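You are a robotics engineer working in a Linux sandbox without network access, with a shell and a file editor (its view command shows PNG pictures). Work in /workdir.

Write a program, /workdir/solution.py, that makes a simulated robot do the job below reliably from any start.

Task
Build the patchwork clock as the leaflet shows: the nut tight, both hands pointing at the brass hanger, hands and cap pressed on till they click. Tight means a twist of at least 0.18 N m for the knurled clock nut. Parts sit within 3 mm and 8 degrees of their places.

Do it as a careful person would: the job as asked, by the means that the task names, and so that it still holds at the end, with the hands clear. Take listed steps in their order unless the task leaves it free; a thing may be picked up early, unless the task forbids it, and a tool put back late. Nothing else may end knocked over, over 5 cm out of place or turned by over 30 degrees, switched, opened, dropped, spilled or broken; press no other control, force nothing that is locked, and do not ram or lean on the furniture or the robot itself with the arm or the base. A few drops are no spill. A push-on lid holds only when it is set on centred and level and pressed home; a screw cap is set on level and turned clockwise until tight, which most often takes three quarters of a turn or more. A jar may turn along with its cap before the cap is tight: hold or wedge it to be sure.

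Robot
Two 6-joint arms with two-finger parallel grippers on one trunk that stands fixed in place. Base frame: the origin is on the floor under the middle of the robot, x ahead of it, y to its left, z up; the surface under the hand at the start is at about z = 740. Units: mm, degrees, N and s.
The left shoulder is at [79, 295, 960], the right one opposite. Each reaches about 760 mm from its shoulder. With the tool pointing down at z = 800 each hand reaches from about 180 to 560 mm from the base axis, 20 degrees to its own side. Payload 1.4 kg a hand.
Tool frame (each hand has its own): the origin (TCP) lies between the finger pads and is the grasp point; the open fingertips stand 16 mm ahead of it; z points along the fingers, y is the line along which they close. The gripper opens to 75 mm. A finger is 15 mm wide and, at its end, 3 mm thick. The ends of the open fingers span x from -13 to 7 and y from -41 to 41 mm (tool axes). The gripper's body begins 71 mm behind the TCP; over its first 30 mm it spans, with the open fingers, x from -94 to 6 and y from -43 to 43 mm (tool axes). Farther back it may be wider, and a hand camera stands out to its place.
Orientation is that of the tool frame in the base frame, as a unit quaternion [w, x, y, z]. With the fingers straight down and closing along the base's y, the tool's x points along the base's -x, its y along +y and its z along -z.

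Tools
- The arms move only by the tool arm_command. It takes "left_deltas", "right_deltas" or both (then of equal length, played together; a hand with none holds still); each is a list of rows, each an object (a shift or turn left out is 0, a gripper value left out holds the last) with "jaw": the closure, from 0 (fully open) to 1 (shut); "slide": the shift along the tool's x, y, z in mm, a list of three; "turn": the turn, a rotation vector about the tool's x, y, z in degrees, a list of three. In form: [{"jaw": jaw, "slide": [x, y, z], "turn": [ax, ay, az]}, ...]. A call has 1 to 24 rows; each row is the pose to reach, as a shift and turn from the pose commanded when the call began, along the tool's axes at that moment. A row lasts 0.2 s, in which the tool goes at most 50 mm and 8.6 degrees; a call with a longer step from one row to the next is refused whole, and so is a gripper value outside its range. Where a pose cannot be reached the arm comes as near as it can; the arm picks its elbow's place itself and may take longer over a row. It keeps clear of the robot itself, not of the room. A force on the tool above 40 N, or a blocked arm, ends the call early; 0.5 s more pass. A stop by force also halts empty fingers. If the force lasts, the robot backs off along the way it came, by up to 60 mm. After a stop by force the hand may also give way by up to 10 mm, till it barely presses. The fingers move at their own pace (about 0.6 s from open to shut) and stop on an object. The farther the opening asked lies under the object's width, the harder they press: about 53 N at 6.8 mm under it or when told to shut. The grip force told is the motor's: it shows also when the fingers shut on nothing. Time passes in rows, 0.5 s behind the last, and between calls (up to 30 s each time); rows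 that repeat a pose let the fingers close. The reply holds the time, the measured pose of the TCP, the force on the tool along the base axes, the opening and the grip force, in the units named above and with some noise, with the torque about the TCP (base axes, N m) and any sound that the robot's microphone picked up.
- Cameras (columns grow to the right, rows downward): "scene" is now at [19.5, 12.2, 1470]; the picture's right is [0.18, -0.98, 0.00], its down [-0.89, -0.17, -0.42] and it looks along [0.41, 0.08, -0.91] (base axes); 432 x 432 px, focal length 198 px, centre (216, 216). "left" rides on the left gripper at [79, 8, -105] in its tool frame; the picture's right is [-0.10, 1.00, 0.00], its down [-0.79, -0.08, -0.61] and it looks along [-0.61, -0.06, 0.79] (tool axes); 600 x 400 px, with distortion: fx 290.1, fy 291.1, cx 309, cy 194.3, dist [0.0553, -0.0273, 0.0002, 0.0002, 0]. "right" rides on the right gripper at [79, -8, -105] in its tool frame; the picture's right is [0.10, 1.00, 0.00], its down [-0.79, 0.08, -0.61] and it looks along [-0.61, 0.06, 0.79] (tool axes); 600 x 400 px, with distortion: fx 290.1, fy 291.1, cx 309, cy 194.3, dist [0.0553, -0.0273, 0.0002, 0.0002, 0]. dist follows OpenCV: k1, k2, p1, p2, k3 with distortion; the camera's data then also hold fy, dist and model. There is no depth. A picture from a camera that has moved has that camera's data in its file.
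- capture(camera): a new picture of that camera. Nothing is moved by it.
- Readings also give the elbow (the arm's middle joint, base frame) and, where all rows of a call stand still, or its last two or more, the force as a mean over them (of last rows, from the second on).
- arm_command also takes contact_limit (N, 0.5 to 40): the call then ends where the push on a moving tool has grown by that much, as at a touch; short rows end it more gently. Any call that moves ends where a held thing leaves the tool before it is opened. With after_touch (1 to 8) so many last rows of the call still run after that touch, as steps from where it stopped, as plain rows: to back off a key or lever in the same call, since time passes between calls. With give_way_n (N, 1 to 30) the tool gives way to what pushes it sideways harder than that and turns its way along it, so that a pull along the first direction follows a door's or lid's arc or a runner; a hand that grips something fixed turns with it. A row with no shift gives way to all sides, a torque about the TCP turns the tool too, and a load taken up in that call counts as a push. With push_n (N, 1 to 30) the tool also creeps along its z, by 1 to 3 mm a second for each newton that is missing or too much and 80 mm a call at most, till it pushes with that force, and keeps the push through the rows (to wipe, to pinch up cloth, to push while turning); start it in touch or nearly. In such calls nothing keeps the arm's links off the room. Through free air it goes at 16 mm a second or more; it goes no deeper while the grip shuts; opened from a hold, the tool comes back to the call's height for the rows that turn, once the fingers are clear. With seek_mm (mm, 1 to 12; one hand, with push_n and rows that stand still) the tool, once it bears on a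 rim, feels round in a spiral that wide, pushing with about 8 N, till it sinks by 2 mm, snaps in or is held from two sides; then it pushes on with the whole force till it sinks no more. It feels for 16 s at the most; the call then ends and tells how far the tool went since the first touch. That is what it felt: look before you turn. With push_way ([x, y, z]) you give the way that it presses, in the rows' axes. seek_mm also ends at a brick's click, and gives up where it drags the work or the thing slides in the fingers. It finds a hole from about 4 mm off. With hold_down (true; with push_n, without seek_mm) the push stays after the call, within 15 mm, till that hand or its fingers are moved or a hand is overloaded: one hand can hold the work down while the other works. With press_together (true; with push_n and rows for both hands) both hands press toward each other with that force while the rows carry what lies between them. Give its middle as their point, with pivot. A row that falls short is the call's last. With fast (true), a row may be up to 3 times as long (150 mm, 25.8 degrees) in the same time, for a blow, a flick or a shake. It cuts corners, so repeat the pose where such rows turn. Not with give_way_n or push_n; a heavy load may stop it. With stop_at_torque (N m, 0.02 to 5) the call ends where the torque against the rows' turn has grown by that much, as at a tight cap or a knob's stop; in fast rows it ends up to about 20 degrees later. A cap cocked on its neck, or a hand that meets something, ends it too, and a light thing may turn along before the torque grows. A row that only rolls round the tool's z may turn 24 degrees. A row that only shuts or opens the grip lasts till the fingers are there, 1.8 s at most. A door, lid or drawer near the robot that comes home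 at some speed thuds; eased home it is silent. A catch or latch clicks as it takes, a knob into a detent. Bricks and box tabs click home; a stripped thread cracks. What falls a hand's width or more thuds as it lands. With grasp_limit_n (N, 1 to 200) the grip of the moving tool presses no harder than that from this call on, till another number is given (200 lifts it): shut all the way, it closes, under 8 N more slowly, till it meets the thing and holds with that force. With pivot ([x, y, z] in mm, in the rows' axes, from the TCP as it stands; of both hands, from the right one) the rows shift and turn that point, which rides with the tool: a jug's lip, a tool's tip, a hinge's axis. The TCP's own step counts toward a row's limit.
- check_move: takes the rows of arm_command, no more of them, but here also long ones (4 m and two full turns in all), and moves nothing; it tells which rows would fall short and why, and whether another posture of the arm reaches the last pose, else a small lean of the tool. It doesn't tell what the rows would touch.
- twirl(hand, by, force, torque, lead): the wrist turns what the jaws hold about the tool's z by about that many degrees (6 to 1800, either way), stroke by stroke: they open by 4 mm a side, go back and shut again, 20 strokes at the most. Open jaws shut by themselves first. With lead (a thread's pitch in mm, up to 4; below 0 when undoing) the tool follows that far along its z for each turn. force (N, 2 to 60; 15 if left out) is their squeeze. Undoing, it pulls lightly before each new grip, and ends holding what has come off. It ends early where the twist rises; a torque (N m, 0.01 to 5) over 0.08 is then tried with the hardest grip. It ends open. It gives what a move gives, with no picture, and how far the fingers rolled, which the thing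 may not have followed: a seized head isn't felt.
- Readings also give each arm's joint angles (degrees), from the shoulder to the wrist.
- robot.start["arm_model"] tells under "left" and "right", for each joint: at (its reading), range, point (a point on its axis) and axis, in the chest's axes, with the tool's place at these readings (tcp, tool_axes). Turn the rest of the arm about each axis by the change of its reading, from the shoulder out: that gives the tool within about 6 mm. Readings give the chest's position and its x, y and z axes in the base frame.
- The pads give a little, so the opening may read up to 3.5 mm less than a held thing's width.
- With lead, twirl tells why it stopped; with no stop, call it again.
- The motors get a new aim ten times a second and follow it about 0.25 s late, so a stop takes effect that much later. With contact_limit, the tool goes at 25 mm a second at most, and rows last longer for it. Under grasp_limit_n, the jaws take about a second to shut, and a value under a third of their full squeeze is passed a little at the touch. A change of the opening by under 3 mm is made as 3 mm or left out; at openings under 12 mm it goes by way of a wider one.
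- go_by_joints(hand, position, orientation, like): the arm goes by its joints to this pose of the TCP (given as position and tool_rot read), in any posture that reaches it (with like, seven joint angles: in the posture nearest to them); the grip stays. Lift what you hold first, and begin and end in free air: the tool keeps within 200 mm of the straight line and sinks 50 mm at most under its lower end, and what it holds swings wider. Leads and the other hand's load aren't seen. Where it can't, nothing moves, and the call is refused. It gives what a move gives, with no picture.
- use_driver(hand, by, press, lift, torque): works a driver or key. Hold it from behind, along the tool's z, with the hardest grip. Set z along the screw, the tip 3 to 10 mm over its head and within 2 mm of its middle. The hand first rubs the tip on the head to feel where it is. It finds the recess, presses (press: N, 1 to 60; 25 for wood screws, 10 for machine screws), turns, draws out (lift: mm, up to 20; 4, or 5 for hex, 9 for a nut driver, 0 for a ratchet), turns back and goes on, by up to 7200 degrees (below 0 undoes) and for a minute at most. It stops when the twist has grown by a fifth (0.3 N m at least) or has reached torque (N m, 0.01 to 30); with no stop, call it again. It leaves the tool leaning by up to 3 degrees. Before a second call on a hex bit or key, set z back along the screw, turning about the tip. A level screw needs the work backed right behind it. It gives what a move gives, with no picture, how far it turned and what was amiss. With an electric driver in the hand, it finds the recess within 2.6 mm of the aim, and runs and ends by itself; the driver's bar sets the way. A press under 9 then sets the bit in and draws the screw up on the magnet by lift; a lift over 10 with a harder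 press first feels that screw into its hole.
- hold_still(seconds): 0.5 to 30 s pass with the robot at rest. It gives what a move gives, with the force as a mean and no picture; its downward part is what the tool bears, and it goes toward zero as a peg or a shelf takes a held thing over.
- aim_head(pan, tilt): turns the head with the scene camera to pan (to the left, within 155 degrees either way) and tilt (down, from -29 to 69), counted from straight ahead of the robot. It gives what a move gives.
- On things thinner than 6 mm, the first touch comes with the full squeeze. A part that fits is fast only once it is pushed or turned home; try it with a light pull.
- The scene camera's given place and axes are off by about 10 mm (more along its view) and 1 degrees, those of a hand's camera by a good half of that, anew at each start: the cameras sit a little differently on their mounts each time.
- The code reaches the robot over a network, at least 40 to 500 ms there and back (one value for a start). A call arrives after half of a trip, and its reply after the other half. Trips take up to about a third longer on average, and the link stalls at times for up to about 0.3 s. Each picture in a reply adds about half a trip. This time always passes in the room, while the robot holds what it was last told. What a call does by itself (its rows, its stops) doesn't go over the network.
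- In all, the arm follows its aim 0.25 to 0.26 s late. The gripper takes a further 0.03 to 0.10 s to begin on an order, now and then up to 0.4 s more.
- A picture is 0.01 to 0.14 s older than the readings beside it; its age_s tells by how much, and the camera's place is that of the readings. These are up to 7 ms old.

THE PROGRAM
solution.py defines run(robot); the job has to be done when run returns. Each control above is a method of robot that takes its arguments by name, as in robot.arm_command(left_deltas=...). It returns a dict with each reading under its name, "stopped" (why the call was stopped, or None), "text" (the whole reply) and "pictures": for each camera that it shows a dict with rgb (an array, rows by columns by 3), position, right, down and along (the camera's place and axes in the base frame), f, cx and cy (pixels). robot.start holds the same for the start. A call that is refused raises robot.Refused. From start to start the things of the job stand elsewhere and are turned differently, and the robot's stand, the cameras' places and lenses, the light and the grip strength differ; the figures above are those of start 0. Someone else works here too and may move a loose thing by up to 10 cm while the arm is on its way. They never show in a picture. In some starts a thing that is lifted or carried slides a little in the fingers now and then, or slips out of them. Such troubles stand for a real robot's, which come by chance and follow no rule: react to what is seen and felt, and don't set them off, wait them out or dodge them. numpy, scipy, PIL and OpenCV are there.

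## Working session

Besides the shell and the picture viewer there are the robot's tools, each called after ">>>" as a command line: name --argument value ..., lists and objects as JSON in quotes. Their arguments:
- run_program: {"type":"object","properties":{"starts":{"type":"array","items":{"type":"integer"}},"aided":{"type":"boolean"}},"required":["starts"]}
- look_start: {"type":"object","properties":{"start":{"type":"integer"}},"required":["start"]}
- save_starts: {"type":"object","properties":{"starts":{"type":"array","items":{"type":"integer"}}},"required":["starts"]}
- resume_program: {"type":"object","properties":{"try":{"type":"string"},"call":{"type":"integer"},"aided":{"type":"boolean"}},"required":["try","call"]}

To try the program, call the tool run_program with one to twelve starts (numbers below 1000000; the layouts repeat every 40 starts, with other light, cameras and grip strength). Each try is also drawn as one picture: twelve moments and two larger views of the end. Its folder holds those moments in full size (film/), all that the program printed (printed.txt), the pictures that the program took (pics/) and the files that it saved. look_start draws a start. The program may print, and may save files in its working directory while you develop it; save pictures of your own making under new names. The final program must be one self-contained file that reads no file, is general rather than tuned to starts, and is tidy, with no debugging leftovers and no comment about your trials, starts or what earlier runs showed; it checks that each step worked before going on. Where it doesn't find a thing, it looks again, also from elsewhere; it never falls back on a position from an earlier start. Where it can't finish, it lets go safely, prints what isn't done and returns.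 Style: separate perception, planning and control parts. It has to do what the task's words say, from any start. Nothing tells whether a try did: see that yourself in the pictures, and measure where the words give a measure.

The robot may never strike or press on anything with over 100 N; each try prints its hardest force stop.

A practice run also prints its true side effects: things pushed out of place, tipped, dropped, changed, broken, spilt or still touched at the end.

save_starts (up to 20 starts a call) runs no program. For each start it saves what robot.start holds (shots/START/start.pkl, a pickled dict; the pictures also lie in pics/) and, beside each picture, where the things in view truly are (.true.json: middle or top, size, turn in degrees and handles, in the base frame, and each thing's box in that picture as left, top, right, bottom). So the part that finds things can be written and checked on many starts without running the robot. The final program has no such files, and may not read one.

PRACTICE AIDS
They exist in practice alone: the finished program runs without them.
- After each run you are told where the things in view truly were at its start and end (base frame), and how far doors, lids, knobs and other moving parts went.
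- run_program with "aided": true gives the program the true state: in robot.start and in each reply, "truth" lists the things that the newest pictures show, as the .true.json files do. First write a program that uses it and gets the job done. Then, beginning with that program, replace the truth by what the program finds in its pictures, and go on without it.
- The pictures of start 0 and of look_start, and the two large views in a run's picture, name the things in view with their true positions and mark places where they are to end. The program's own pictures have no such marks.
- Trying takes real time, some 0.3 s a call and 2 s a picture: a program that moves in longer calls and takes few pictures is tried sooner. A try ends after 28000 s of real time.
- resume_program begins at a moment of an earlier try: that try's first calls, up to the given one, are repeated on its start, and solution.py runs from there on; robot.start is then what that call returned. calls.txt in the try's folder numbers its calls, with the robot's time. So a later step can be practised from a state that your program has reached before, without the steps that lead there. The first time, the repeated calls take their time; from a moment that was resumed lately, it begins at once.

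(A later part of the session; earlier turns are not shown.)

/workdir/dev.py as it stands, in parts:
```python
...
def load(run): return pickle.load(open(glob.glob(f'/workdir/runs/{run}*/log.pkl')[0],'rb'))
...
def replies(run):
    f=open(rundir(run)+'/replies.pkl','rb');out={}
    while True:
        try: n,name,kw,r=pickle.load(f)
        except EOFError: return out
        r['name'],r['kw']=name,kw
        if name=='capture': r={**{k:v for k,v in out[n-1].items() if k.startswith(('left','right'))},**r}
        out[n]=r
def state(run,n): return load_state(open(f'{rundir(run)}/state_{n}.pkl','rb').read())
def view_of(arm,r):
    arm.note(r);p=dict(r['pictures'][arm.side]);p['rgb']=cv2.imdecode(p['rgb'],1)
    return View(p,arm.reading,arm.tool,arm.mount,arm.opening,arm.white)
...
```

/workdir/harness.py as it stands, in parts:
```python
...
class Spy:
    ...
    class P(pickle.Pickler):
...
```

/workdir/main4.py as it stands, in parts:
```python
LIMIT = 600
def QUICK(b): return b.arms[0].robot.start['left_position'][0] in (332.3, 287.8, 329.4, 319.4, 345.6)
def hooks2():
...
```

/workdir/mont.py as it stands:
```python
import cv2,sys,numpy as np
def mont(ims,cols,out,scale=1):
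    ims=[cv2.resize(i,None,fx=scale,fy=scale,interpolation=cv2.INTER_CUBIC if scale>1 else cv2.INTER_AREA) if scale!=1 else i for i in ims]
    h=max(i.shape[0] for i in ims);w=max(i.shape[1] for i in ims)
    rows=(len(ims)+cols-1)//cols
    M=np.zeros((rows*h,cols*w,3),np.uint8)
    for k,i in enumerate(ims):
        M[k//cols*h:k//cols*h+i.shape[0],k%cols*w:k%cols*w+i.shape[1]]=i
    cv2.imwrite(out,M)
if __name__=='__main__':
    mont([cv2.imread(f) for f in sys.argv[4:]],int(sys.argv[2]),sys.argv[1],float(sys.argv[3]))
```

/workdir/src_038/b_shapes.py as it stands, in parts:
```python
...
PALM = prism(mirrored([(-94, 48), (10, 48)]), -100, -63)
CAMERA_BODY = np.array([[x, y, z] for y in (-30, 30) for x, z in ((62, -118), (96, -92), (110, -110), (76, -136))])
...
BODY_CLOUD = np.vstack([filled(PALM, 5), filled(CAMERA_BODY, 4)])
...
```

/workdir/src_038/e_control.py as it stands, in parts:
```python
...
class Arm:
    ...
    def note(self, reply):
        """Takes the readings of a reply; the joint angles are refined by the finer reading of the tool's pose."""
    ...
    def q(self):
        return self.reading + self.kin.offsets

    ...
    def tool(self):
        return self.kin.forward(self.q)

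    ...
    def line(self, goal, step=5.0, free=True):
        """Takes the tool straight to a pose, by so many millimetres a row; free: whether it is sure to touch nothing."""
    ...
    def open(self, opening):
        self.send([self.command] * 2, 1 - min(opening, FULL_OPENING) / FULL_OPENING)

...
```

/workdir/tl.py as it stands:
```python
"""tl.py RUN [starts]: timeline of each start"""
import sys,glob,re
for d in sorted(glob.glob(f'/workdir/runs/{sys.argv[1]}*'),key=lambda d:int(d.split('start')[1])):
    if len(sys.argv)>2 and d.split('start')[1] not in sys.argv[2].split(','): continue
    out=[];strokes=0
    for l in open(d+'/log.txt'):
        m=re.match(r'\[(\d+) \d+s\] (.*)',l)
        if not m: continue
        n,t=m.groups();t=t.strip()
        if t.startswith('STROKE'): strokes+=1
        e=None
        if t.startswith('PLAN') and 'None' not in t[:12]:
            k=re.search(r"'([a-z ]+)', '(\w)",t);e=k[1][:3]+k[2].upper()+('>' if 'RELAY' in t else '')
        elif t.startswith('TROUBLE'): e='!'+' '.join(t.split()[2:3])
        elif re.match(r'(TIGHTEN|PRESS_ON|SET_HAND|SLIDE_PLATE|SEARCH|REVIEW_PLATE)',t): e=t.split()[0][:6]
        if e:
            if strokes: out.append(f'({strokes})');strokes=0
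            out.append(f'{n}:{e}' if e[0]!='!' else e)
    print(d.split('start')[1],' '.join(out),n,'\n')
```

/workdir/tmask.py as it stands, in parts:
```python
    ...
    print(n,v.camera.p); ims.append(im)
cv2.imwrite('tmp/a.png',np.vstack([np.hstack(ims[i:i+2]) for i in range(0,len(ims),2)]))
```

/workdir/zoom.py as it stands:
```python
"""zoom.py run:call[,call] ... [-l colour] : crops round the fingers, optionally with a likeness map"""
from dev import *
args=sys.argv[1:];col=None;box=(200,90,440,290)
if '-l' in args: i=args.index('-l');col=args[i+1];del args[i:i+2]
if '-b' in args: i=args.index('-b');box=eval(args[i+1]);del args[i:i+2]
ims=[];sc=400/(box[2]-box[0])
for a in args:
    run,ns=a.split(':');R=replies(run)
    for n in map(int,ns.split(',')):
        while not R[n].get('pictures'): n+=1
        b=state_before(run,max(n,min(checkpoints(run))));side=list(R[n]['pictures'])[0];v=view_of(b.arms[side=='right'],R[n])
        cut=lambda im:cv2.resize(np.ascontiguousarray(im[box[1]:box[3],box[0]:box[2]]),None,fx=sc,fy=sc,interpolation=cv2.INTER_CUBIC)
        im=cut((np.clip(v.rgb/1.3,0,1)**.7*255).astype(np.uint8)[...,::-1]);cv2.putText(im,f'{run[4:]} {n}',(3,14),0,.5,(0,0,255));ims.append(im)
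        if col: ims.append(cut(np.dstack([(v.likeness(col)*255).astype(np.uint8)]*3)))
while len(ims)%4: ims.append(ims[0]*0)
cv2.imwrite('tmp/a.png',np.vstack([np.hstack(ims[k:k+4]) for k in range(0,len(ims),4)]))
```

```bash
cd /workdir; python tl.py 038; W=240 ./lg 038_start14 "PLAN|TROUBLE|TEXT|miss|in step|sight|squeeze|PICK|RELEASE|FREE|SET_DOWN" 255 330 | head -60
```

```text
0 76:redL 105:redR> 127:redL (3) 164:yelL (2) 195:yelR> 222:yelR !sight_plate 252:REVIEW 260:SEARCH 269:yelR !sight_part 271:yelR (1) 297:greR (2) 327:greL> 351:greL (3) 388:bluR> 412:bluL (1) 443:bluL> 462:bluL (3) 496:purL (3) 532:purL (2) 560:pinL (2) 591:pinL (2) 625:REVIEW 632:SLIDE_ 647:REVIEW 653:medL 696:nutL 729:TIGHTE !twist 868:houL 906:minR> 936:minL (6) 992:capR> 1019:capL 1078 

2 150:SLIDE_ 166:REVIEW 177:redR 205:redL (4) 245:yelR (2) 281:yelL (1) 313:greL (2) 348:greL> 369:greL (2) 399:bluR (10) !fit_petal 489:REVIEW 498:SEARCH 507:bluL (1) 540:bluL> 562:bluL (2) 592:purL (1) 621:purR> 646:purR (1) 675:pinL (3) 711:pinR> 735:pinR (4) 776:REVIEW 785:medL 827:nutL (2) 866:TIGHTE !twist 995:houR> 1025:houL (7) 1084:minR> 1107:minL (15) 1209:capR 1307 

4 79:redL !sight_plate 111:REVIEW 126:SEARCH 135:redL 168:SLIDE_ 182:REVIEW 188:redL> 209:redL (4) 247:yelL (2) 278:yelL 301:greL (1) 327:greR> 352:greR (3) 388:bluL> 411:bluL (2) 444:bluR> 467:bluL (2) 504:purL (1) 530:purL> 555:purL (2) 587:pinL (3) 622:pinR (3) 665:REVIEW 674:medL !sight_part 678:SEARCH 684:medL !sight_part 686:SEARCH 692:medL 726:nutL 765:TIGHTE !twist 913:houR> 942:houL (7) 1001:minR> 1025:minL (1) 1064:capR> 1087:capL 1146 

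5 76:redL (4) 116:redR (1) 145:yelR (2) 180:yelL> 204:yelR (1) 234:greR (2) 263:greL> 288:greR (1) 319:bluL (4) 359:bluR> 383:bluR (3) 416:purR (2) 447:purL> 470:purL (1) 498:pinR (3) 542:pinL (2) 582:REVIEW 588:medL 632:nutL 671:TIGHTE !twist 823:houR> 848:houL (3) 894:SLIDE_ 908:REVIEW 919:minR> 953:minL (3) 1007:capR> 1039:capL 1094 

6 76:redL !sight_part 82:redL 107:redR> 132:redL 164:yelL (1) 190:yelR> 214:yelR 240:greL (2) 275:greL (2) 306:bluR (1) 335:bluL (1) 368:purL (5) 407:purL (2) 438:pinR (4) 478:pinR> 501:pinL (2) 538:REVIEW 545:SLIDE_ 557:REVIEW 564:medL 603:nutL 645:TIGHTE !twist 776:houR> 806:houL (1) 850:minR> 879:minL 915:capR> 947:capL 1007 

13 79:redL 108:redR> 132:redL 162:yelL (1) 188:yelL (2) 220:greL (4) 257:greL 284:bluL 285:bluR> !pick 307:REVIEW 316:SEARCH 325:bluL> 348:bluL (1) 377:bluL> !pick 391:REVIEW 398:SEARCH 404:bluL> 423:bluL (2) 458:purL (1) 485:purR> 508:purL (3) 542:pinL (4) 587:pinR> 611:pinL (2) 653:REVIEW 661:medL 700:nutL (3) 743:TIGHTE !twist 868:houR> 896:houL (2) 943:minR> 977:minL (3) 1026:capR> 1057:capL 1113 

14 74:redL (1) 106:redR> 129:redL (1) 161:yelL (4) 198:yelL> 219:yelL (5) 258:greL (4) 293:greR> !poise 315:REVIEW !travel 319:REVIEW 327:SEARCH 335:greR !line !free_hands !free_hands !free_hands 344:REVIEW !travel 348:REVIEW !travel 352:REVIEW !travel 356:REVIEW !travel 360:REVIEW !travel 362:REVIEW !travel 366:REVIEW !travel 370:REVIEW !travel 372:REVIEW !travel 376:REVIEW !travel 380:REVIEW !travel !travel !travel !travel !travel 391 

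15 75:SLIDE_ 90:REVIEW 97:redR (1) 127:redL> 154:redL (2) 187:yelL (20) !fit_petal 305:REVIEW 313:SEARCH 321:yelL (2) 354:yelR> !poise 378:REVIEW 386:SEARCH 396:bluR> 415:yelR> 416:yelR> 417:yelR> 418:yelR> 444:yelL (4) 483:greL (2) 513:greR> 540:greL (2) 577:bluL (20) !fit_petal 695:REVIEW 702:SEARCH 709:bluL (1) 737:bluR> 759:bluL (4) 801:purL (3) 833:purR> 857:purL (2) 888:pinR> 914:pinL (1) 946:pinL> 970:pinL (2) 1007:REVIEW 1013:SLIDE_ 1026:REVIEW 1033:medL (4) 1092:nutL 1133:TIGHTE !twist !twist 1284:houL (2) 1330:minR> 1363:minL !sight_part 1368:SEARCH 1377:minL (14) !carry 1472:REVIEW 1479:SEARCH 1503:capL !sight_part 1506:SEARCH 1538:capL !sight_part 1540:SEARCH 1578:capL !sight_part 1581:SEARCH 1588:capL !sight_part 1591:SEARCH 1599:capL> !sight_part 1602:SEARCH 1627:capL !sight_part 1630:SEARCH 1667:capL !sight_part 1670:SEARCH !carry 1701 

16 78:redL (2) 109:redL> 130:redL (4) 165:yelL (1) 194:yelR (5) 246:greL (2) 285:greL (2) 316:bluR (4) 354:bluL (2) 390:purL (1) 417:purR> 442:purL (4) 483:pinL (3) 517:pinL (1) 548:REVIEW 554:medL> 594:medL 632:nutL 667:TIGHTE !twist 798:houR> 825:houL (3) 873:minR> 895:minL (3) 944:capR> 976:capL 1078 

17 75:SLIDE_ 94:REVIEW 100:redL (3) 133:redR> 159:redL 186:yelL (1) 215:yelR> 242:yelL !sight_part 248:SEARCH 335:yelR> !sight_part 338:SEARCH 346:yelR> !sight_part 349:SEARCH 441:yelR> !sight_part 444:SEARCH 452:yelR> !sight_part 455:SEARCH !search 548:REVIEW 556:SEARCH 636:yelR> !sight_part 639:SEARCH 646:yelR> !sight_part 649:SEARCH !search 742:REVIEW 750:SEARCH !search 831:REVIEW 839:SEARCH 919:yelR> !sight_part 922:SEARCH 1013:yelR> !sight_part 1016:SEARCH !search 1108:REVIEW 1116:SEARCH !search 1197:REVIEW 1205:SEARCH !search 1286:REVIEW 1294:SEARCH !search 1383 

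18 153:redR (3) 186:redL> 210:redR 244:yelR (1) 271:yelL> 274:yelL> 275:yelL> !sight_part 280:SEARCH 318:yelL> !sight_part 322:SEARCH 357:yelL> !sight_part 361:SEARCH 397:yelL> 398:yelL> !sight_part 402:SEARCH 437:yelL> 438:yelL> 439:yelL> !sight_part 443:SEARCH 478:yelL> 479:yelL> 480:yelL> 481:yelL> !sight_part 485:SEARCH 520:yelL> !sight_part 524:SEARCH 560:yelL> !sight_part 564:SEARCH 600:yelL> !sight_part 604:SEARCH 639:yelL> !sight_part 643:SEARCH 679:yelL> !sight_part 683:SEARCH 718:yelL> !sight_part 722:SEARCH 757:yelL> !sight_part 761:SEARCH 797:yelL> !sight_part 801:SEARCH 837:yelL> !sight_part 841:SEARCH 876:yelL> !sight_part 880:SEARCH 915:yelL> !sight_part 929 

19 162:SLIDE_ 182:REVIEW 188:redR (1) 216:redL 243:yelL (3) 279:yelR> 303:yelL (20) !fit_petal 424:REVIEW 431:SEARCH 440:yelL (2) 474:greL (1) 501:greR (5) !fit_petal 580:REVIEW 589:SEARCH 598:greR (1) 627:bluR> 646:bluL 673:bluL> 694:bluL (2) 725:purL (1) 755:purL (5) 795:pinL> 815:pinL (4) 850:pinR> 877:pinL (2) 914:REVIEW 920:SLIDE_ 933:REVIEW 940:medL 977:nutL 1013:TIGHTE !twist 1147:houR> 1179:houL (2) 1222:minR> 1247:minL 1290:capL (23) !fit_on_shaft 1448:REVIEW 1456:SEARCH 1466:capL 1554 

[258 532s] PLAN (green petal, left, lean, 20, exact, True, cramp 0, from, [490.34, 335.67, 740. ], to, [480.01, 180.57, 763.5 ], seat, q, [ 7., 42., 10., 26., -15., 47.], [-15., 40., 7., 30., -15., 45.] 0.1s
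[258 532s] PICK
[259 538s] travel miss left [-1.03 0.56 0.02 -0.16 0.03 -0.14]
[260 538s] sight [-0.84 -0.52 0.23 0. 0. 0.1 ]
[261 540s] line miss [ 0.11 0.14 -0.04 0.03 -0.06 0.04] F [0.13 0.39 2.35]
[263 542s] line miss [ 0.06 0.01 -1.22 0.12 0.17 -0.13] F [-0.83 0.23 2.64]
[267 551s] squeeze 58.1
[271 559s] travel miss left [0.17 0.53 0.16 0.16 0.05 0.21]
[273 562s] line miss [ 0.98 0.19 0.56 0.14 -0.1 -0. ] F [-0.38 -0.5 2.63]
[288 588s] RELEASE
[293 595s] PLAN (green petal, right, lean, 20, exact, True, cramp 0, from, [ 436.64, -383.06, 740. ], to, [310., 20., 740.], RELAY, q, [-16., 37., 19., 27., 18., -66.], [ 49., 41., 9., 36., 21., -80.] 0.5s
[295 602s] travel miss left [-0.02 -0.32 2.39 0.22 -0.22 -0.06]
[295 602s] PICK
[296 603s] in step right
[297 608s] travel miss right [-9.6 17.9 -0.91 3.54 3.11 -1.85]
[298 608s] sight [ 0.99 -1.56 -0.36 0. 0. 0.48]
[299 610s] line miss [ 0.45 12.1 7.82 0.83 0.43 -0.26] F [0.94 7.55 7.81]
[301 614s] line miss [ 3.64 12.4 8.08 0.4 0. 0.63] F [0.77 8.48 7.54]
[312 634s] TROUBLE in poise something is in the way of the right hand
[312 634s] FREE_HANDS
[313 635s] in step left
[316 642s] TEXT arm_command stopped in row 10 (right hand: the force on the tool passed its limit at 41 N (the readings are from after the stop; the commanded pose is now the measured one stopped in row 10 (right hand: the force on the tool
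[316 642s] TROUBLE in travel the right arm stopped: stopped in row 10 (right hand: the force on the tool passed its limit at 41 N (the readings are from after the stop; the commanded pose is now the measured one
[316 642s] FREE_HANDS
[317 643s] in step right
[320 652s] travel miss right [-1.5 -1.19 0.95 -0.24 -0.04 0.36]
[322 659s] travel miss left [-3.25 -1.02 -4.46 -0.04 0.55 -0.04]
[324 663s] travel miss left [-2.16 0.14 -2.94 -0.12 0.43 0.46]
[326 668s] travel miss left [-2.01 0.17 -2.78 0.16 0.57 0.01]
[328 672s] travel miss left [-0.45 0.01 -1.59 -0.21 0.07 0.02]
[329 673s] in step right
[330 677s] travel miss right [-15.7 28.07 10.06 5.26 4.48 -0.42]
```

View /workdir/runs/038_start14/film.png

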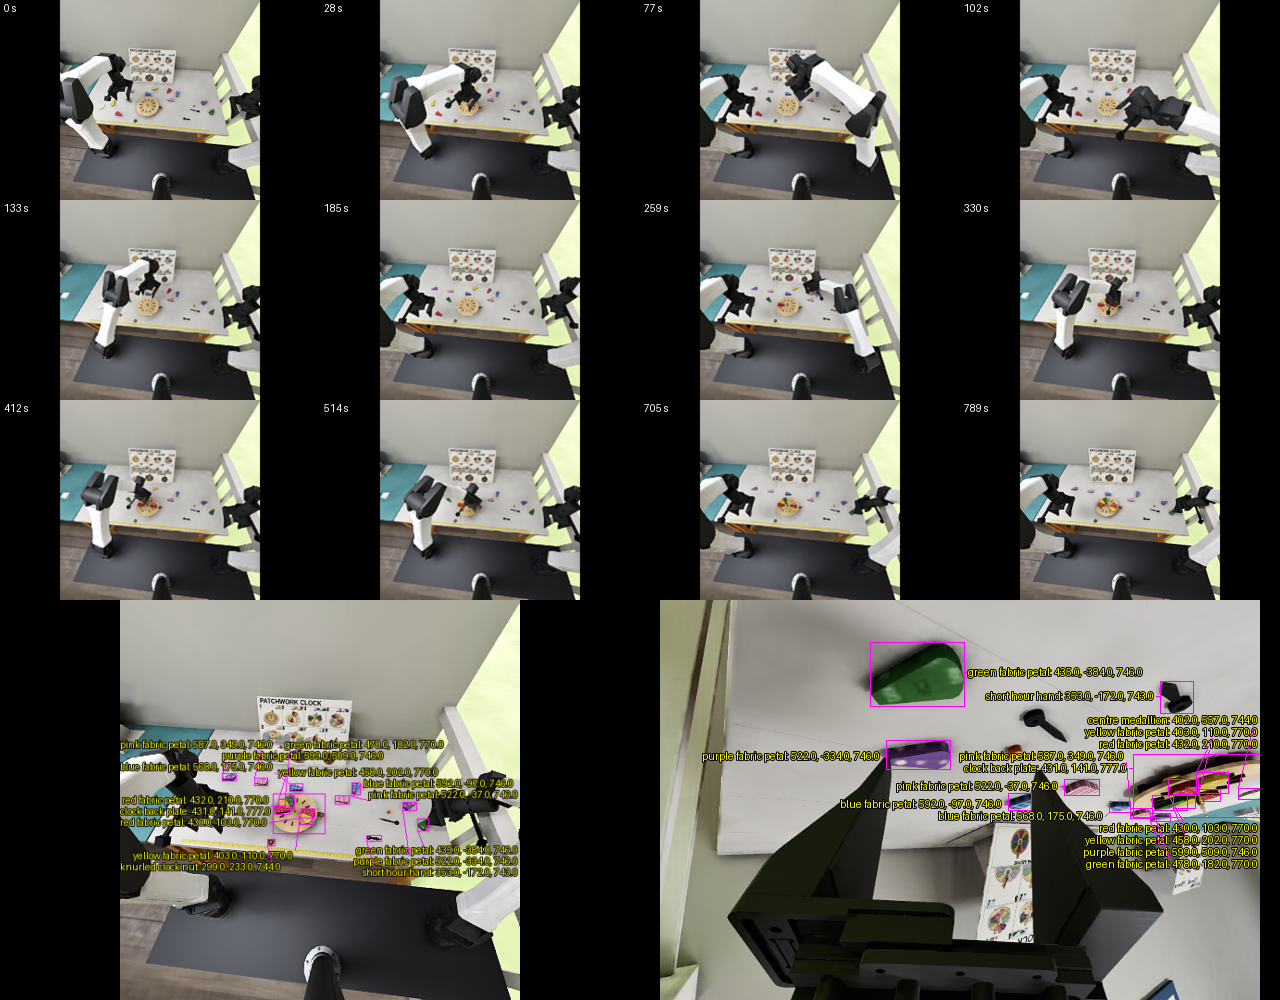

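```bash
cd /workdir && python - <<'EOF'
from dev import *
R=replies('038_start14')
p=R[0]['pictures']
ims=[cv2.resize(cv2.imdecode(p['scene']['rgb'],1)[...,::-1],None,fx=2,fy=2,interpolation=cv2.INTER_CUBIC)]
r=cv2.imdecode(p['right']['rgb'],1)[...,::-1];r2=cv2.imdecode(R[298]['pictures']['right']['rgb'],1)[...,::-1]
col=np.vstack([r,r2,np.zeros((64,600,3),np.uint8)])
cv2.imwrite('tmp/a.png',np.hstack([ims[0],col]))
b=state('038_start14',293);arm=b.arms[1]
for n in (0,296,297,299,301,312,316,330,340,347,351,355,391):
    arm.note(R[n]);body=arm.tool(BODY_CLOUD);cam=arm.tool(CAMERA_BODY)
    print(n,arm.tool.p,arm.q.round(),'cam ymin',cam[cam[:,1].argmin()],'palm',arm.tool(PALM)[arm.tool(PALM)[:,1].argmin()],'F',arm.force)
print(R[0]['right_position'],R[0]['left_position'],b.scene.spread.min(0),b.scene.spread.max(0))
for t in R[0].get('truth',[]): print(t['name'],t['centre'],end='; ')
EOF
```

```text
0 [ 292.88 -413.44  963.84] [-22.   7.  11.  74.  -2. -21.] cam ymin [ 199.16 -441.32 1058.81] palm [ 388.25 -460.84 1025.21] F [-0.2 -0.2  0.2]
296 [ 247.15 -377.89  929.17] [-19.  -5.  31.  65.  -0. -19.] cam ymin [ 136.97 -409.21 1038.62] palm [ 237.12 -426.5  1028.87] F [-4.  -0.1 -1.9]
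297 [ 424.01 -368.94  803.31] [-14.  31.  16.  38.  20. -62.] cam ymin [ 358.49 -499.53  864.58] palm [ 436.82 -438.8   889.09] F [-4.12  9.11  3.42]
299 [ 435.08 -376.33  785.68] [-14.  34.  18.  32.  19. -64.] cam ymin [ 371.26 -506.28  850.01] palm [ 446.17 -441.64  875.2 ] F [0.94 7.55 7.81]
301 [ 437.52 -375.99  775.19] [-14.  35.  18.  30.  19. -65.] cam ymin [ 374.94 -506.57  839.48] palm [ 448.66 -440.75  865.11] F [0.77 8.48 7.54]
312 [ 440.71 -373.24  764.69] [-17.  38.  18.  27.  26. -61.] cam ymin [ 364.88 -504.46  810.87] palm [ 444.   -449.93  845.39] F [5.8 6.4 1.7]
316 [ 431.78 -374.55  815.9 ] [-17.  28.  19.  32.  24. -52.] cam ymin [ 338.25 -493.39  863.14] palm [ 424.74 -450.82  896.76] F [-1.9 -0.1 -2.9]
330 [ 403.15 -398.26  899.89] [-22.  37. -14.  77.  22. -40.] cam ymin [ 338.   -500.52 1002.21] palm [ 406.55 -484.52  970.25] F [-7.77 10.28  1.67]
340 [ 423.89 -389.17  791.73] [-22.  29.  26.  24.  31. -65.] cam ymin [ 341.14 -520.94  821.56] palm [ 416.41 -469.95  868.03] F [-2.5  2.1 -0.7]
347 [ 407.96 -388.16  823.8 ] [-22.  25.  23.  34.  29. -56.] cam ymin [ 310.88 -507.82  860.65] palm [ 397.82 -470.06  898.6 ] F [ 0.1 -0.2 -1.4]
351 [ 410.55 -385.42  830.47] [-23.  25.  22.  35.  32. -55.] cam ymin [ 310.94 -505.19  859.34] palm [ 398.06 -471.23  900.35] F [-1.6  0.7 -0.9]
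355 [ 409.84 -382.4   833.67] [-24.  25.  21.  36.  34. -55.] cam ymin [ 309.75 -502.61  858.79] palm [ 397.   -470.3   900.84] F [-0.3  0.2 -2.1]
391 [ 408.34 -380.33  831.64] [-23.  25.  22.  35.  32. -50.] cam ymin [ 301.3  -493.42  860.86] palm [ 392.28 -467.4   899.21] F [ 0.  -2.1 -4. ]
[294.0, -414.1, 964.4] [353.0, 281.7, 968.1] [ 294.03 -414.17] [641.06 557.35]
clock back plate [433.0, 141.0, 777.0]; red fabric petal [623.0, -16.0, 746.0]; yellow fabric petal [441.0, 464.0, 746.0]; green fabric petal [437.0, -383.0, 746.0]; blue fabric petal [568.0, 175.0, 746.0]; purple fabric petal [599.0, 509.0, 746.0]; pink fabric petal [522.0, -37.0, 746.0]; red fabric petal [342.0, 381.0, 746.0]; yellow fabric petal [640.0, 116.0, 746.0]; green fabric petal [487.0, 335.0, 746.0]; blue fabric petal [592.0, -97.0, 746.0]; purple fabric petal [522.0, -334.0, 746.0]; pink fabric petal [587.0, 349.0, 746.0]; centre medallion [402.0, 557.0, 744.0]; knurled clock nut [299.0, 233.0, 744.0]; short hour hand [353.0, -172.0, 743.0]; 
```

View /workdir/tmp/a.png

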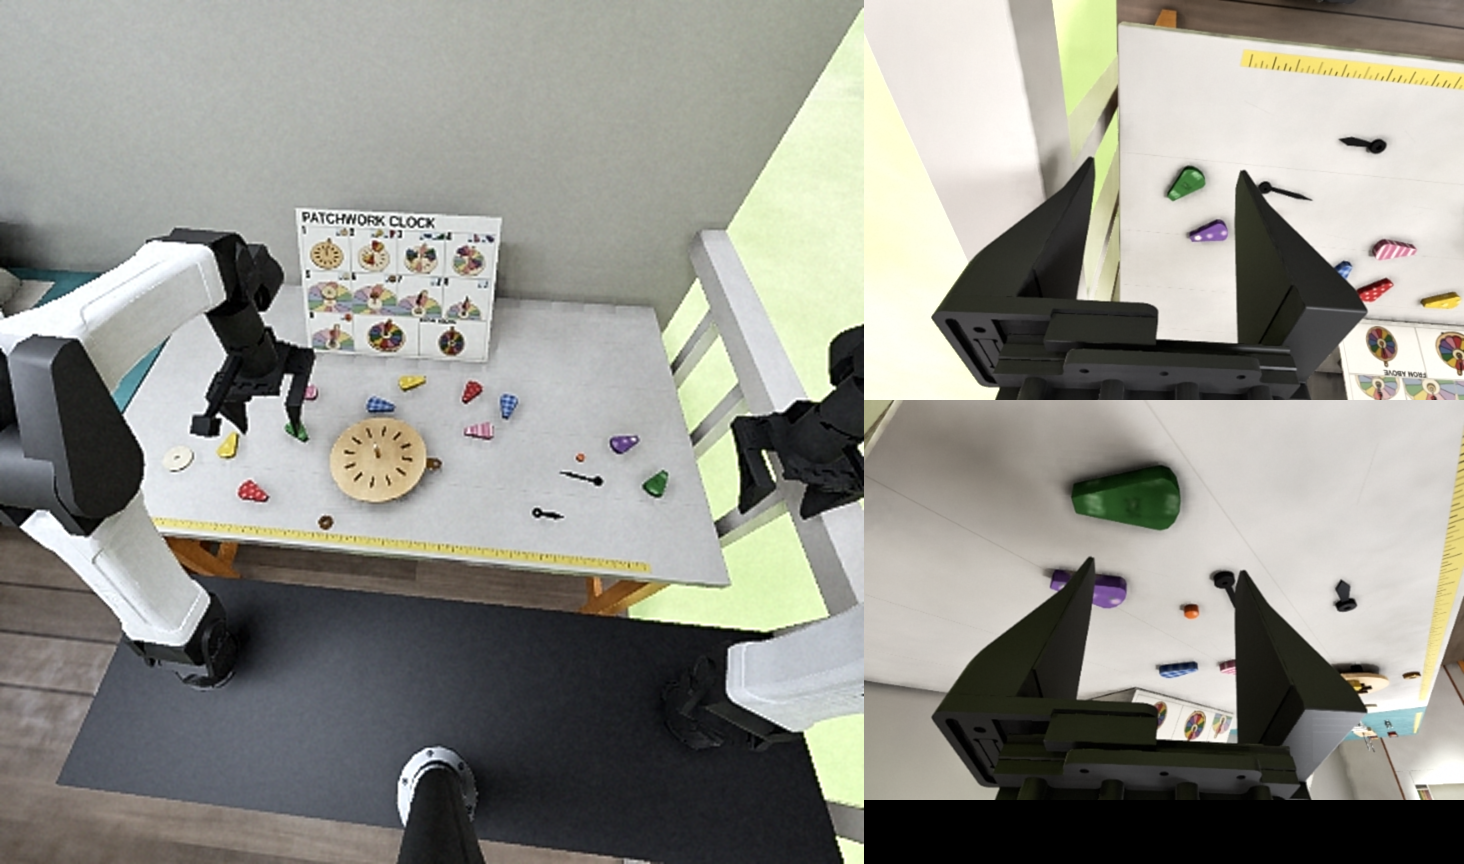

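```bash
cd /workdir && ls shots | tr '\n' ' '; ls shots/1 shots/1/pics; python - <<'EOF'
from dev import *
ims=[]
for s in range(20):
    try: st=pickle.load(open(f'shots/{s}/start.pkl','rb'))
    except Exception as e: print(s,e);continue
    p=st['pictures']['scene'];rgb=np.asarray(p['rgb'])
    xs=np.arange(850,50,-4.);ys=np.arange(900,-900,-4.)
    X,Y=np.meshgrid(xs,ys,indexing='ij');P=np.stack([X,Y,np.full_like(X,740)],-1)-p['position']
    u=P@p['right']/(P@p['along'])*p['f']+p['cx'];v=P@p['down']/(P@p['along'])*p['f']+p['cy']
    im=cv2.remap(rgb[...,::-1].copy(),u.astype('f4'),v.astype('f4'),cv2.INTER_LINEAR)
    for y in (-600,-500,-400,400,500,600,700):
        c=int((900-y)/4);cv2.line(im,(c,0),(c,25 if y%200 else 45),(0,0,255),1);cv2.line(im,(c,199),(c,180),(0,0,255),1)
    cv2.putText(im,str(s),(3,20),0,0.7,(255,0,255),2);ims.append(im)
while len(ims)%3: ims.append(np.zeros_like(ims[0]))
cv2.imwrite('tmp/a.png',np.vstack([np.hstack(ims[i:i+3]) for i in range(0,len(ims),3)]))
EOF
```

```text
0 1 10 11 12 13 14 15 16 17 18 19 2 3 4 5 6 7 8 9 shots/1:
pics
start.pkl

shots/1/pics:
000_left.json
000_left.png
000_left.true.json
000_right.json
000_right.png
000_right.true.json
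000_scene.json
000_scene.png
000_scene.true.json
```

View /workdir/tmp/a.png

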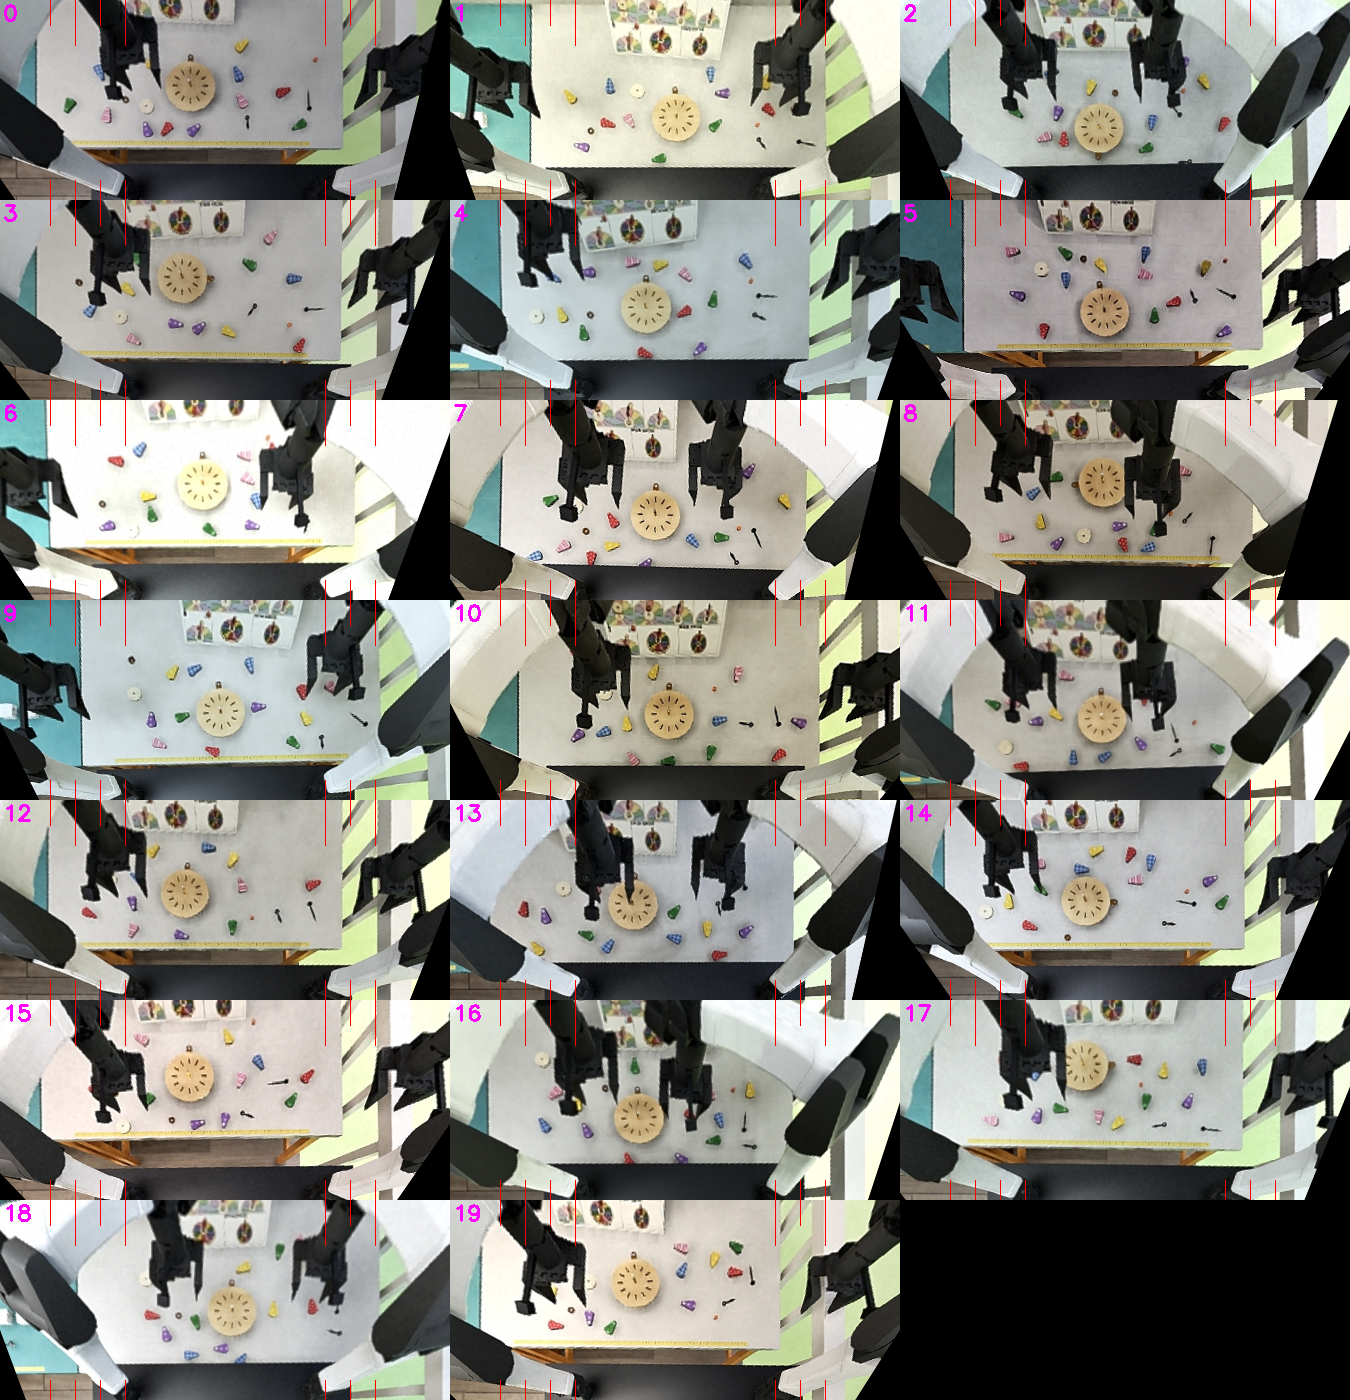

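```bash
cd /workdir && grep -h '"clock shaft cap' -A3 shots/15/pics/000_scene.true.json | head -5; python - <<'EOF'
import json
for s in range(20):
    T=json.load(open(f'/workdir/shots/{s}/pics/000_scene.true.json'))
    T=T if isinstance(T,list) else T.get('things',T)
    import math
    out=[]
    for t in T:
        c=t['centre'];d=min(math.hypot(c[0]-60,c[1]-y) for y in (300,-300))
        if d>615: out.append((t['name'][:12],c[:2],round(d)))
    print(s,len(T),out)
EOF
W=230 ./lg 038_start15 "PLAN|TROUBLE|TEXT|STRAYS| part |sight" 70 76;  W=230 ./lg 038_start15 "PLAN|TROUBLE|TEXT|STRAYS|sight" 1470 1701
```

```text
0 16 [('yellow fabri', [652.0, -73.0], 634)]
1 16 []
2 16 []
3 16 [('pink fabric ', [681.0, -188.0], 631)]
4 16 []
5 16 []
6 16 []
7 16 []
8 16 []
9 16 []
10 16 []
11 16 []
12 16 [('blue fabric ', [658.0, 63.0], 643)]
13 16 []
14 16 [('red fabric p', [623.0, -16.0], 631)]
15 16 [('yellow fabri', [695.0, -25.0], 692), ('pink fabric ', [692.0, 317.0], 632)]
16 16 []
17 16 [('knurled cloc', [685.0, 306.0], 625)]
18 16 []
19 16 [('pink fabric ', [651.0, -26.0], 651)]
[75 170s] part purple petal [368.1 -7.65 740. ] -12
[75 170s] part green petal [454.12 290.96 740. ] -33
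[75 170s] part nut [370.2 199.6 740. ] 0
[75 170s] part yellow petal [694.84 -22.71 740. ] -158
[75 170s] part blue petal [ 591.82 -148.31 740. ] 30
[75 170s] part purple petal [353.15 96.21 740. ] 104
[75 170s] part pink petal [524.92 -73.09 740. ] -17
[75 170s] part pink petal [693.68 320.12 740. ] -115
[75 170s] part blue petal [565.64 330.87 740. ] -145
[75 170s] part green petal [ 445.18 -272.71 740. ] 146
[75 170s] part minute hand [ 517.36 -253.25 740. ] 97
[75 170s] part hour hand [393.02 -80.27 740. ] -110
[75 170s] part red petal [ 535.95 -338.04 740. ] 134
[75 170s] part yellow petal [502.26 426.2 740. ] 17
[75 170s] part cap [ 751.5 -129.66 740. ] 0
[75 170s] part red petal [515.61 506.36 740. ] -52
[75 170s] part medallion [351.15 392.68 740. ] 0
[1471 3043s] PLAN None 0.4s
[1471 3043s] TROUBLE in carry the cap is out of reach
[1479 3060s] STRAYS cap []
[1486 3080s] STRAYS cap []
[1503 3118s] STRAYS cap [([803.05, 221.52, 818. ], 90, -4]
[1503 3118s] PLAN (cap, left, lean, 30, exact, True, cramp 0, from, [284.52, 521.83, 740. ], to, [375.1 , 74.97, 809.5 ], seat, q, [ 39., 20., 51., -0., 24., -47.], [-36., 17., 35., 9., -3., 4.] 0.4s
[1506 3144s] TROUBLE in sight_part the cap is no longer there
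[1513 3163s] STRAYS cap []
[1521 3183s] STRAYS cap []
[1538 3222s] STRAYS cap [([803.75, 229.68, 817.4 ], 85, 2]
[1538 3222s] PLAN (cap, left, lean, 5, exact, True, cramp 0, from, [287.23, -7.41, 740. ], to, [375.1 , 74.97, 809.5 ], seat, q, [-55., 42., 9., 34., -0., -10.], [-37., 35., 3., 47., -1., 4.] 0.5s
[1540 3241s] TROUBLE in sight_part the cap is no longer there
[1550 3267s] STRAYS cap []
[1561 3298s] STRAYS cap []
[1578 3336s] STRAYS cap [([803.96, 221.41, 816.3 ], 82, -1]
[1578 3336s] PLAN (cap, left, lean, 35, exact, True, cramp 0, from, [285.22, 522.65, 740. ], to, [375.1 , 74.97, 809.5 ], seat, q, [ 39., 18., 59., -16., 20., -31.], [-36., 14., 41., 1., -3., 4.] 0.4s
[1581 3360s] TROUBLE in sight_part the cap is no longer there
[1588 3380s] STRAYS cap []
[1588 3380s] PLAN (cap, left, lean, 30, exact, True, cramp 0, from, [268.26, 516.91, 740. ], to, [375.1 , 74.97, 809.5 ], seat, q, [ 40., 18., 55., -3., 23., -46.], [-36., 17., 35., 9., -3., 4.] 0.5s
[1591 3388s] TROUBLE in sight_part the cap is no longer there
[1599 3407s] STRAYS cap []
[1599 3407s] PLAN (cap, left, lean, 45, exact, True, cramp 0, from, [113.89, 663.41, 740. ], to, [410., 300., 740.], RELAY, q, [ 69., 34., 31., 16., 45., -78.], [ -1., 24., 65., -43., 0., -0.] 1.5s
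[1602 3420s] TROUBLE in sight_part the cap is no longer there
[1602 3420s] STRAYS cap []
[1610 3445s] STRAYS cap []
[1627 3482s] STRAYS cap [([805.78, 224.91, 815.59], 14, -2]
[1627 3482s] PLAN (cap, left, lean, 5, exact, True, cramp 0, from, [ 273.17, -120.07, 740. ], to, [375.1 , 74.97, 809.5 ], seat, q, [-64., 61., -28., 52., -1., -4.], [-37., 35., 3., 47., -1., 4.] 0.6s
[1630 3505s] TROUBLE in sight_part the cap is no longer there
[1640 3531s] STRAYS cap []
[1650 3557s] STRAYS cap []
[1667 3596s] STRAYS cap [([803.67, 221.75, 816.91], 84, -2]
[1667 3596s] PLAN (cap, left, lean, 5, exact, True, cramp 0, from, [281.7 , 469.52, 740. ], to, [375.1 , 74.97, 809.5 ], seat, q, [35., 25., 41., 21., -2., 35.], [-37., 35., 3., 47., -1., 4.] 0.6s
[1670 3617s] TROUBLE in sight_part the cap is no longer there
[1676 3630s] STRAYS cap []
[1684 3650s] STRAYS cap []
[1701 3689s] STRAYS cap [([803.98, 220.78, 818.82], 81, -6]
[1701 3689s] PLAN None 0.6s
[1701 3689s] TROUBLE in carry the cap is out of reach
```

```bash
cd /workdir && W=230 ./lg 038_start17 "PLAN|TROUBLE|TEXT|STRAYS|sight" 215 460;  W=230 ./lg 038_start18 "PLAN|TROUBLE|TEXT|STRAYS|sight| part |CALIB|offsets" 60 330; python zoom.py 038_start17:247,337 038_start18:279,321
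```

```text
[215 458s] PLAN (yellow petal, right, lean, 20, exact, True, cramp 0, from, [ 554.52, -157.53, 740. ], to, [290., 40., 740.], RELAY, q, [ 14., 66., -36., 55., 19., -71.], [ 53., 43., 7., 36., 20., -76.] 0.3s
[221 473s] sight [-1.04 1.78 -0.11 0. 0. 0.27]
[242 513s] PLAN (yellow petal, left, lean, 20, exact, True, cramp 0, from, [289.96, 38.63, 740. ], to, [473.27, 105.25, 763.5 ], seat, q, [-49., 27., 37., 7., -1., 0.], [-26., 42., 4., 25., -1., 1.] 0.1s
[248 528s] TROUBLE in sight_part the yellow petal is no longer there
[255 545s] STRAYS yellow petal []
[262 564s] STRAYS yellow petal []
[279 599s] STRAYS yellow petal []
[298 636s] STRAYS yellow petal []
[317 669s] STRAYS yellow petal []
[335 701s] STRAYS yellow petal []
[335 701s] PLAN (yellow petal, right, lean, 25, exact, False, cramp 0, from, [ 260.39, -315.08, 740. ], to, [330., -20., 740.], RELAY, q, [ 11., 13., 61., 21., -24., 100.], [46., 30., 35., 1., 0., 1.] 0.4s
[338 710s] TROUBLE in sight_part the yellow petal is no longer there
[346 730s] STRAYS yellow petal [([ 253.52, -216.78, 762.64], 72, -91]
[346 730s] PLAN (yellow petal, right, lean, 30, exact, False, cramp 0, from, [ 253.52, -216.78, 762.64], to, [290. , 20. , 740.9], RELAY, q, [14., 57., 5., 70., 9., 12.], [54., 32., 35., -6., 4., -5.] 0.1s
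[349 737s] TROUBLE in sight_part the yellow petal is no longer there
[358 758s] STRAYS yellow petal []
[368 784s] STRAYS yellow petal []
[385 818s] STRAYS yellow petal []
[404 855s] STRAYS yellow petal []
[423 888s] STRAYS yellow petal []
[441 920s] STRAYS yellow petal []
[441 920s] PLAN (yellow petal, right, lean, 25, exact, False, cramp 0, from, [ 260.41, -313.13, 740. ], to, [290., -40., 740.], RELAY, q, [ -9., 13., 61., 21., 24., -100.], [ 45., 36., 22., 37., 25., -101.] 0.4s
[444 928s] TROUBLE in sight_part the yellow petal is no longer there
[452 947s] STRAYS yellow petal [([ 251.92, -211.01, 766. ], 72, -91]
[452 947s] PLAN (yellow petal, right, lean, 50, exact, False, cramp 0, from, [ 251.92, -211.01, 766. ], to, [290. , 20. , 743.24], RELAY, q, [17., 37., 25., 49., 5., 17.], [ 53., 30., 46., -25., 5., -5.] 0.1s
[455 954s] TROUBLE in sight_part the yellow petal is no longer there
[81 180s] CALIBRATE False
[153 338s] CALIBRATE True
[153 338s] offsets [[-0.17, 0.95, 0.29, 2.64, 0.06, 1.45], [ 1. , 0.98, -0.49, 4.61, -0.62, 4.71]] plate [ 396.16 -132.45 763.5 ] -1.040429910273041
[153 338s] part yellow petal [558.91 -80.76 740. ] -67
[153 338s] part purple petal [244.2 6.08 740. ] -87
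[153 338s] part cap [ 580.07 -356.96 740. ] 0
[153 338s] part green petal [ 618.37 -228.33 740. ] -14
[153 338s] part green petal [346.97 103.38 740. ] 17
[153 338s] part pink petal [ 659.83 -309.92 740. ] 43
[153 338s] part nut [372.83 171.3 740. ] 0
[153 338s] part red petal [ 407.24 -354.87 740. ] -171
[153 338s] part blue petal [200.67 -74.41 740. ] 138
[153 338s] part pink petal [585.12 165.73 740. ] 96
[153 338s] part blue petal [219.19 122.15 740. ] 92
[153 338s] part red petal [374.14 275.35 740. ] 82
[153 338s] part medallion [518.66 295.06 740. ] 0
[153 338s] part purple petal [302.25 222.38 740. ] -167
[153 338s] part hour hand [ 302.92 -463.89 740. ] 73
[153 338s] part minute hand [ 387.92 -453.56 740. ] -11
[153 338s] part yellow petal [166.94 44.76 740. ] -104
[153 338s] PLAN (red petal, right, lean, 20, exact, True, cramp 0, from, [ 407.24, -354.87, 740. ], to, [ 449.65, -133.43, 763.5 ], seat, q, [ -5., 29., 31., 26., -19., 75.], [ 22., 38., 9., 36., 19., -65.] 0.1s
[156 360s] sight [ 2.47 -4.53 -1.2 0. 0. -0.78]
[186 414s] PLAN (red petal, left, lean, 20, exact, True, cramp 0, from, [374.14, 275.35, 740. ], to, [450., 80., 740.], RELAY, q, [-4., 21., 48., 2., -1., 4.], [-33., 48., -3., 43., 19., -82.] 0.4s
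[191 427s] sight [ 4.08 -1.65 -1.87 0. 0. -0.03]
[210 462s] PLAN (red petal, right, lean, 20, exact, True, cramp 0, from, [448.39, 80.87, 740. ], to, [ 343.34, -130.15, 763.5 ], seat, q, [ 46., 62., -30., 39., 2., -3.], [ 30., 21., 37., 23., 17., -57.] 0.0s
[216 477s] sight [-4.15 3.5 -1.07 0. 0. 0.79]
[244 526s] PLAN (yellow petal, right, lean, 30, exact, True, cramp 0, from, [558.91, -80.76, 740. ], to, [ 442.95, -159.86, 763.5 ], seat, q, [25., 52., -8., 16., -1., 2.], [ 17., 28., 29., 11., 20., -38.] 0.1s
[247 533s] sight [-0.56 -2.36 0.27 0. 0. -0.4 ]
[271 574s] PLAN (yellow petal, left, lean, -25, exact, False, cramp 21, from, [166.94, 44.76, 740. ], to, [310., 40., 740.], RELAY, q, [-48., 39., 29., 37., -22., -55.], [-57., 64., -21., 70., 11., 27.] 0.4s
[274 581s] TEXT check_move None left hand would fall short: row 3, 4 (row 3: the arm would meet the robots body; short by 9.0 mm and 0.0 degrees; no clear posture reaches the last pose from here; it does with the tool turned by [-
[274 581s] PLAN (yellow petal, left, lean, -15, exact, False, cramp 25, from, [166.94, 44.76, 740. ], to, [330., 20., 740.], RELAY, q, [-52., 32., 35., 31., -14., -61.], [-58., 55., -9., 55., 10., 47.] 0.4s
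[275 581s] TEXT check_move None left hand would fall short: row 3, 4 (row 3: the arm would meet the robots body; short by 13.0 mm and 0.0 degrees; no clear posture reaches the last pose from here; it does with the tool turned by [
[275 581s] PLAN (yellow petal, left, lean, -25, exact, False, cramp 25, from, [166.94, 44.76, 740. ], to, [330., 20., 740.], RELAY, q, [-55., 45., 18., 48., -17., -37.], [-63., 52., 1., 48., 22., 65.] 0.3s
[276 581s] TEXT check_move None left hand would fall short: row 1, 3, 4 (row 1: joint 4 at its end (1 is at the shoulder; short by 35.0 mm and 3.0 degrees; no clear posture reaches the last pose from here; it does with the tool tu
[280 591s] TROUBLE in sight_part the yellow petal is no longer there
[281 592s] TEXT arm_command None left hand out of reach, approached as far as the arm can: row 2 (row 2: the arm would meet the robots body; short by 15.0 mm and 4.0 degrees
[284 594s] TEXT arm_command None left hand out of reach, approached as far as the arm can: row 2 (row 2: the arm would meet the robots body; short by 3.0 mm and 1.0 degrees
[290 607s] STRAYS yellow petal []
[299 636s] STRAYS yellow petal []
[318 671s] STRAYS yellow petal []
[318 671s] PLAN (yellow petal, left, lean, -25, exact, False, cramp 16, from, [164.05, 377.83, 740. ], to, [390., 40., 740.], RELAY, q, [16., 29., 52., 33., 11., 23.], [-26., 67., -29., 68., -20., -49.] 0.4s
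[319 671s] TEXT check_move None every row is in reach
[322 679s] TROUBLE in sight_part the yellow petal is no longer there
[330 699s] STRAYS yellow petal []
```

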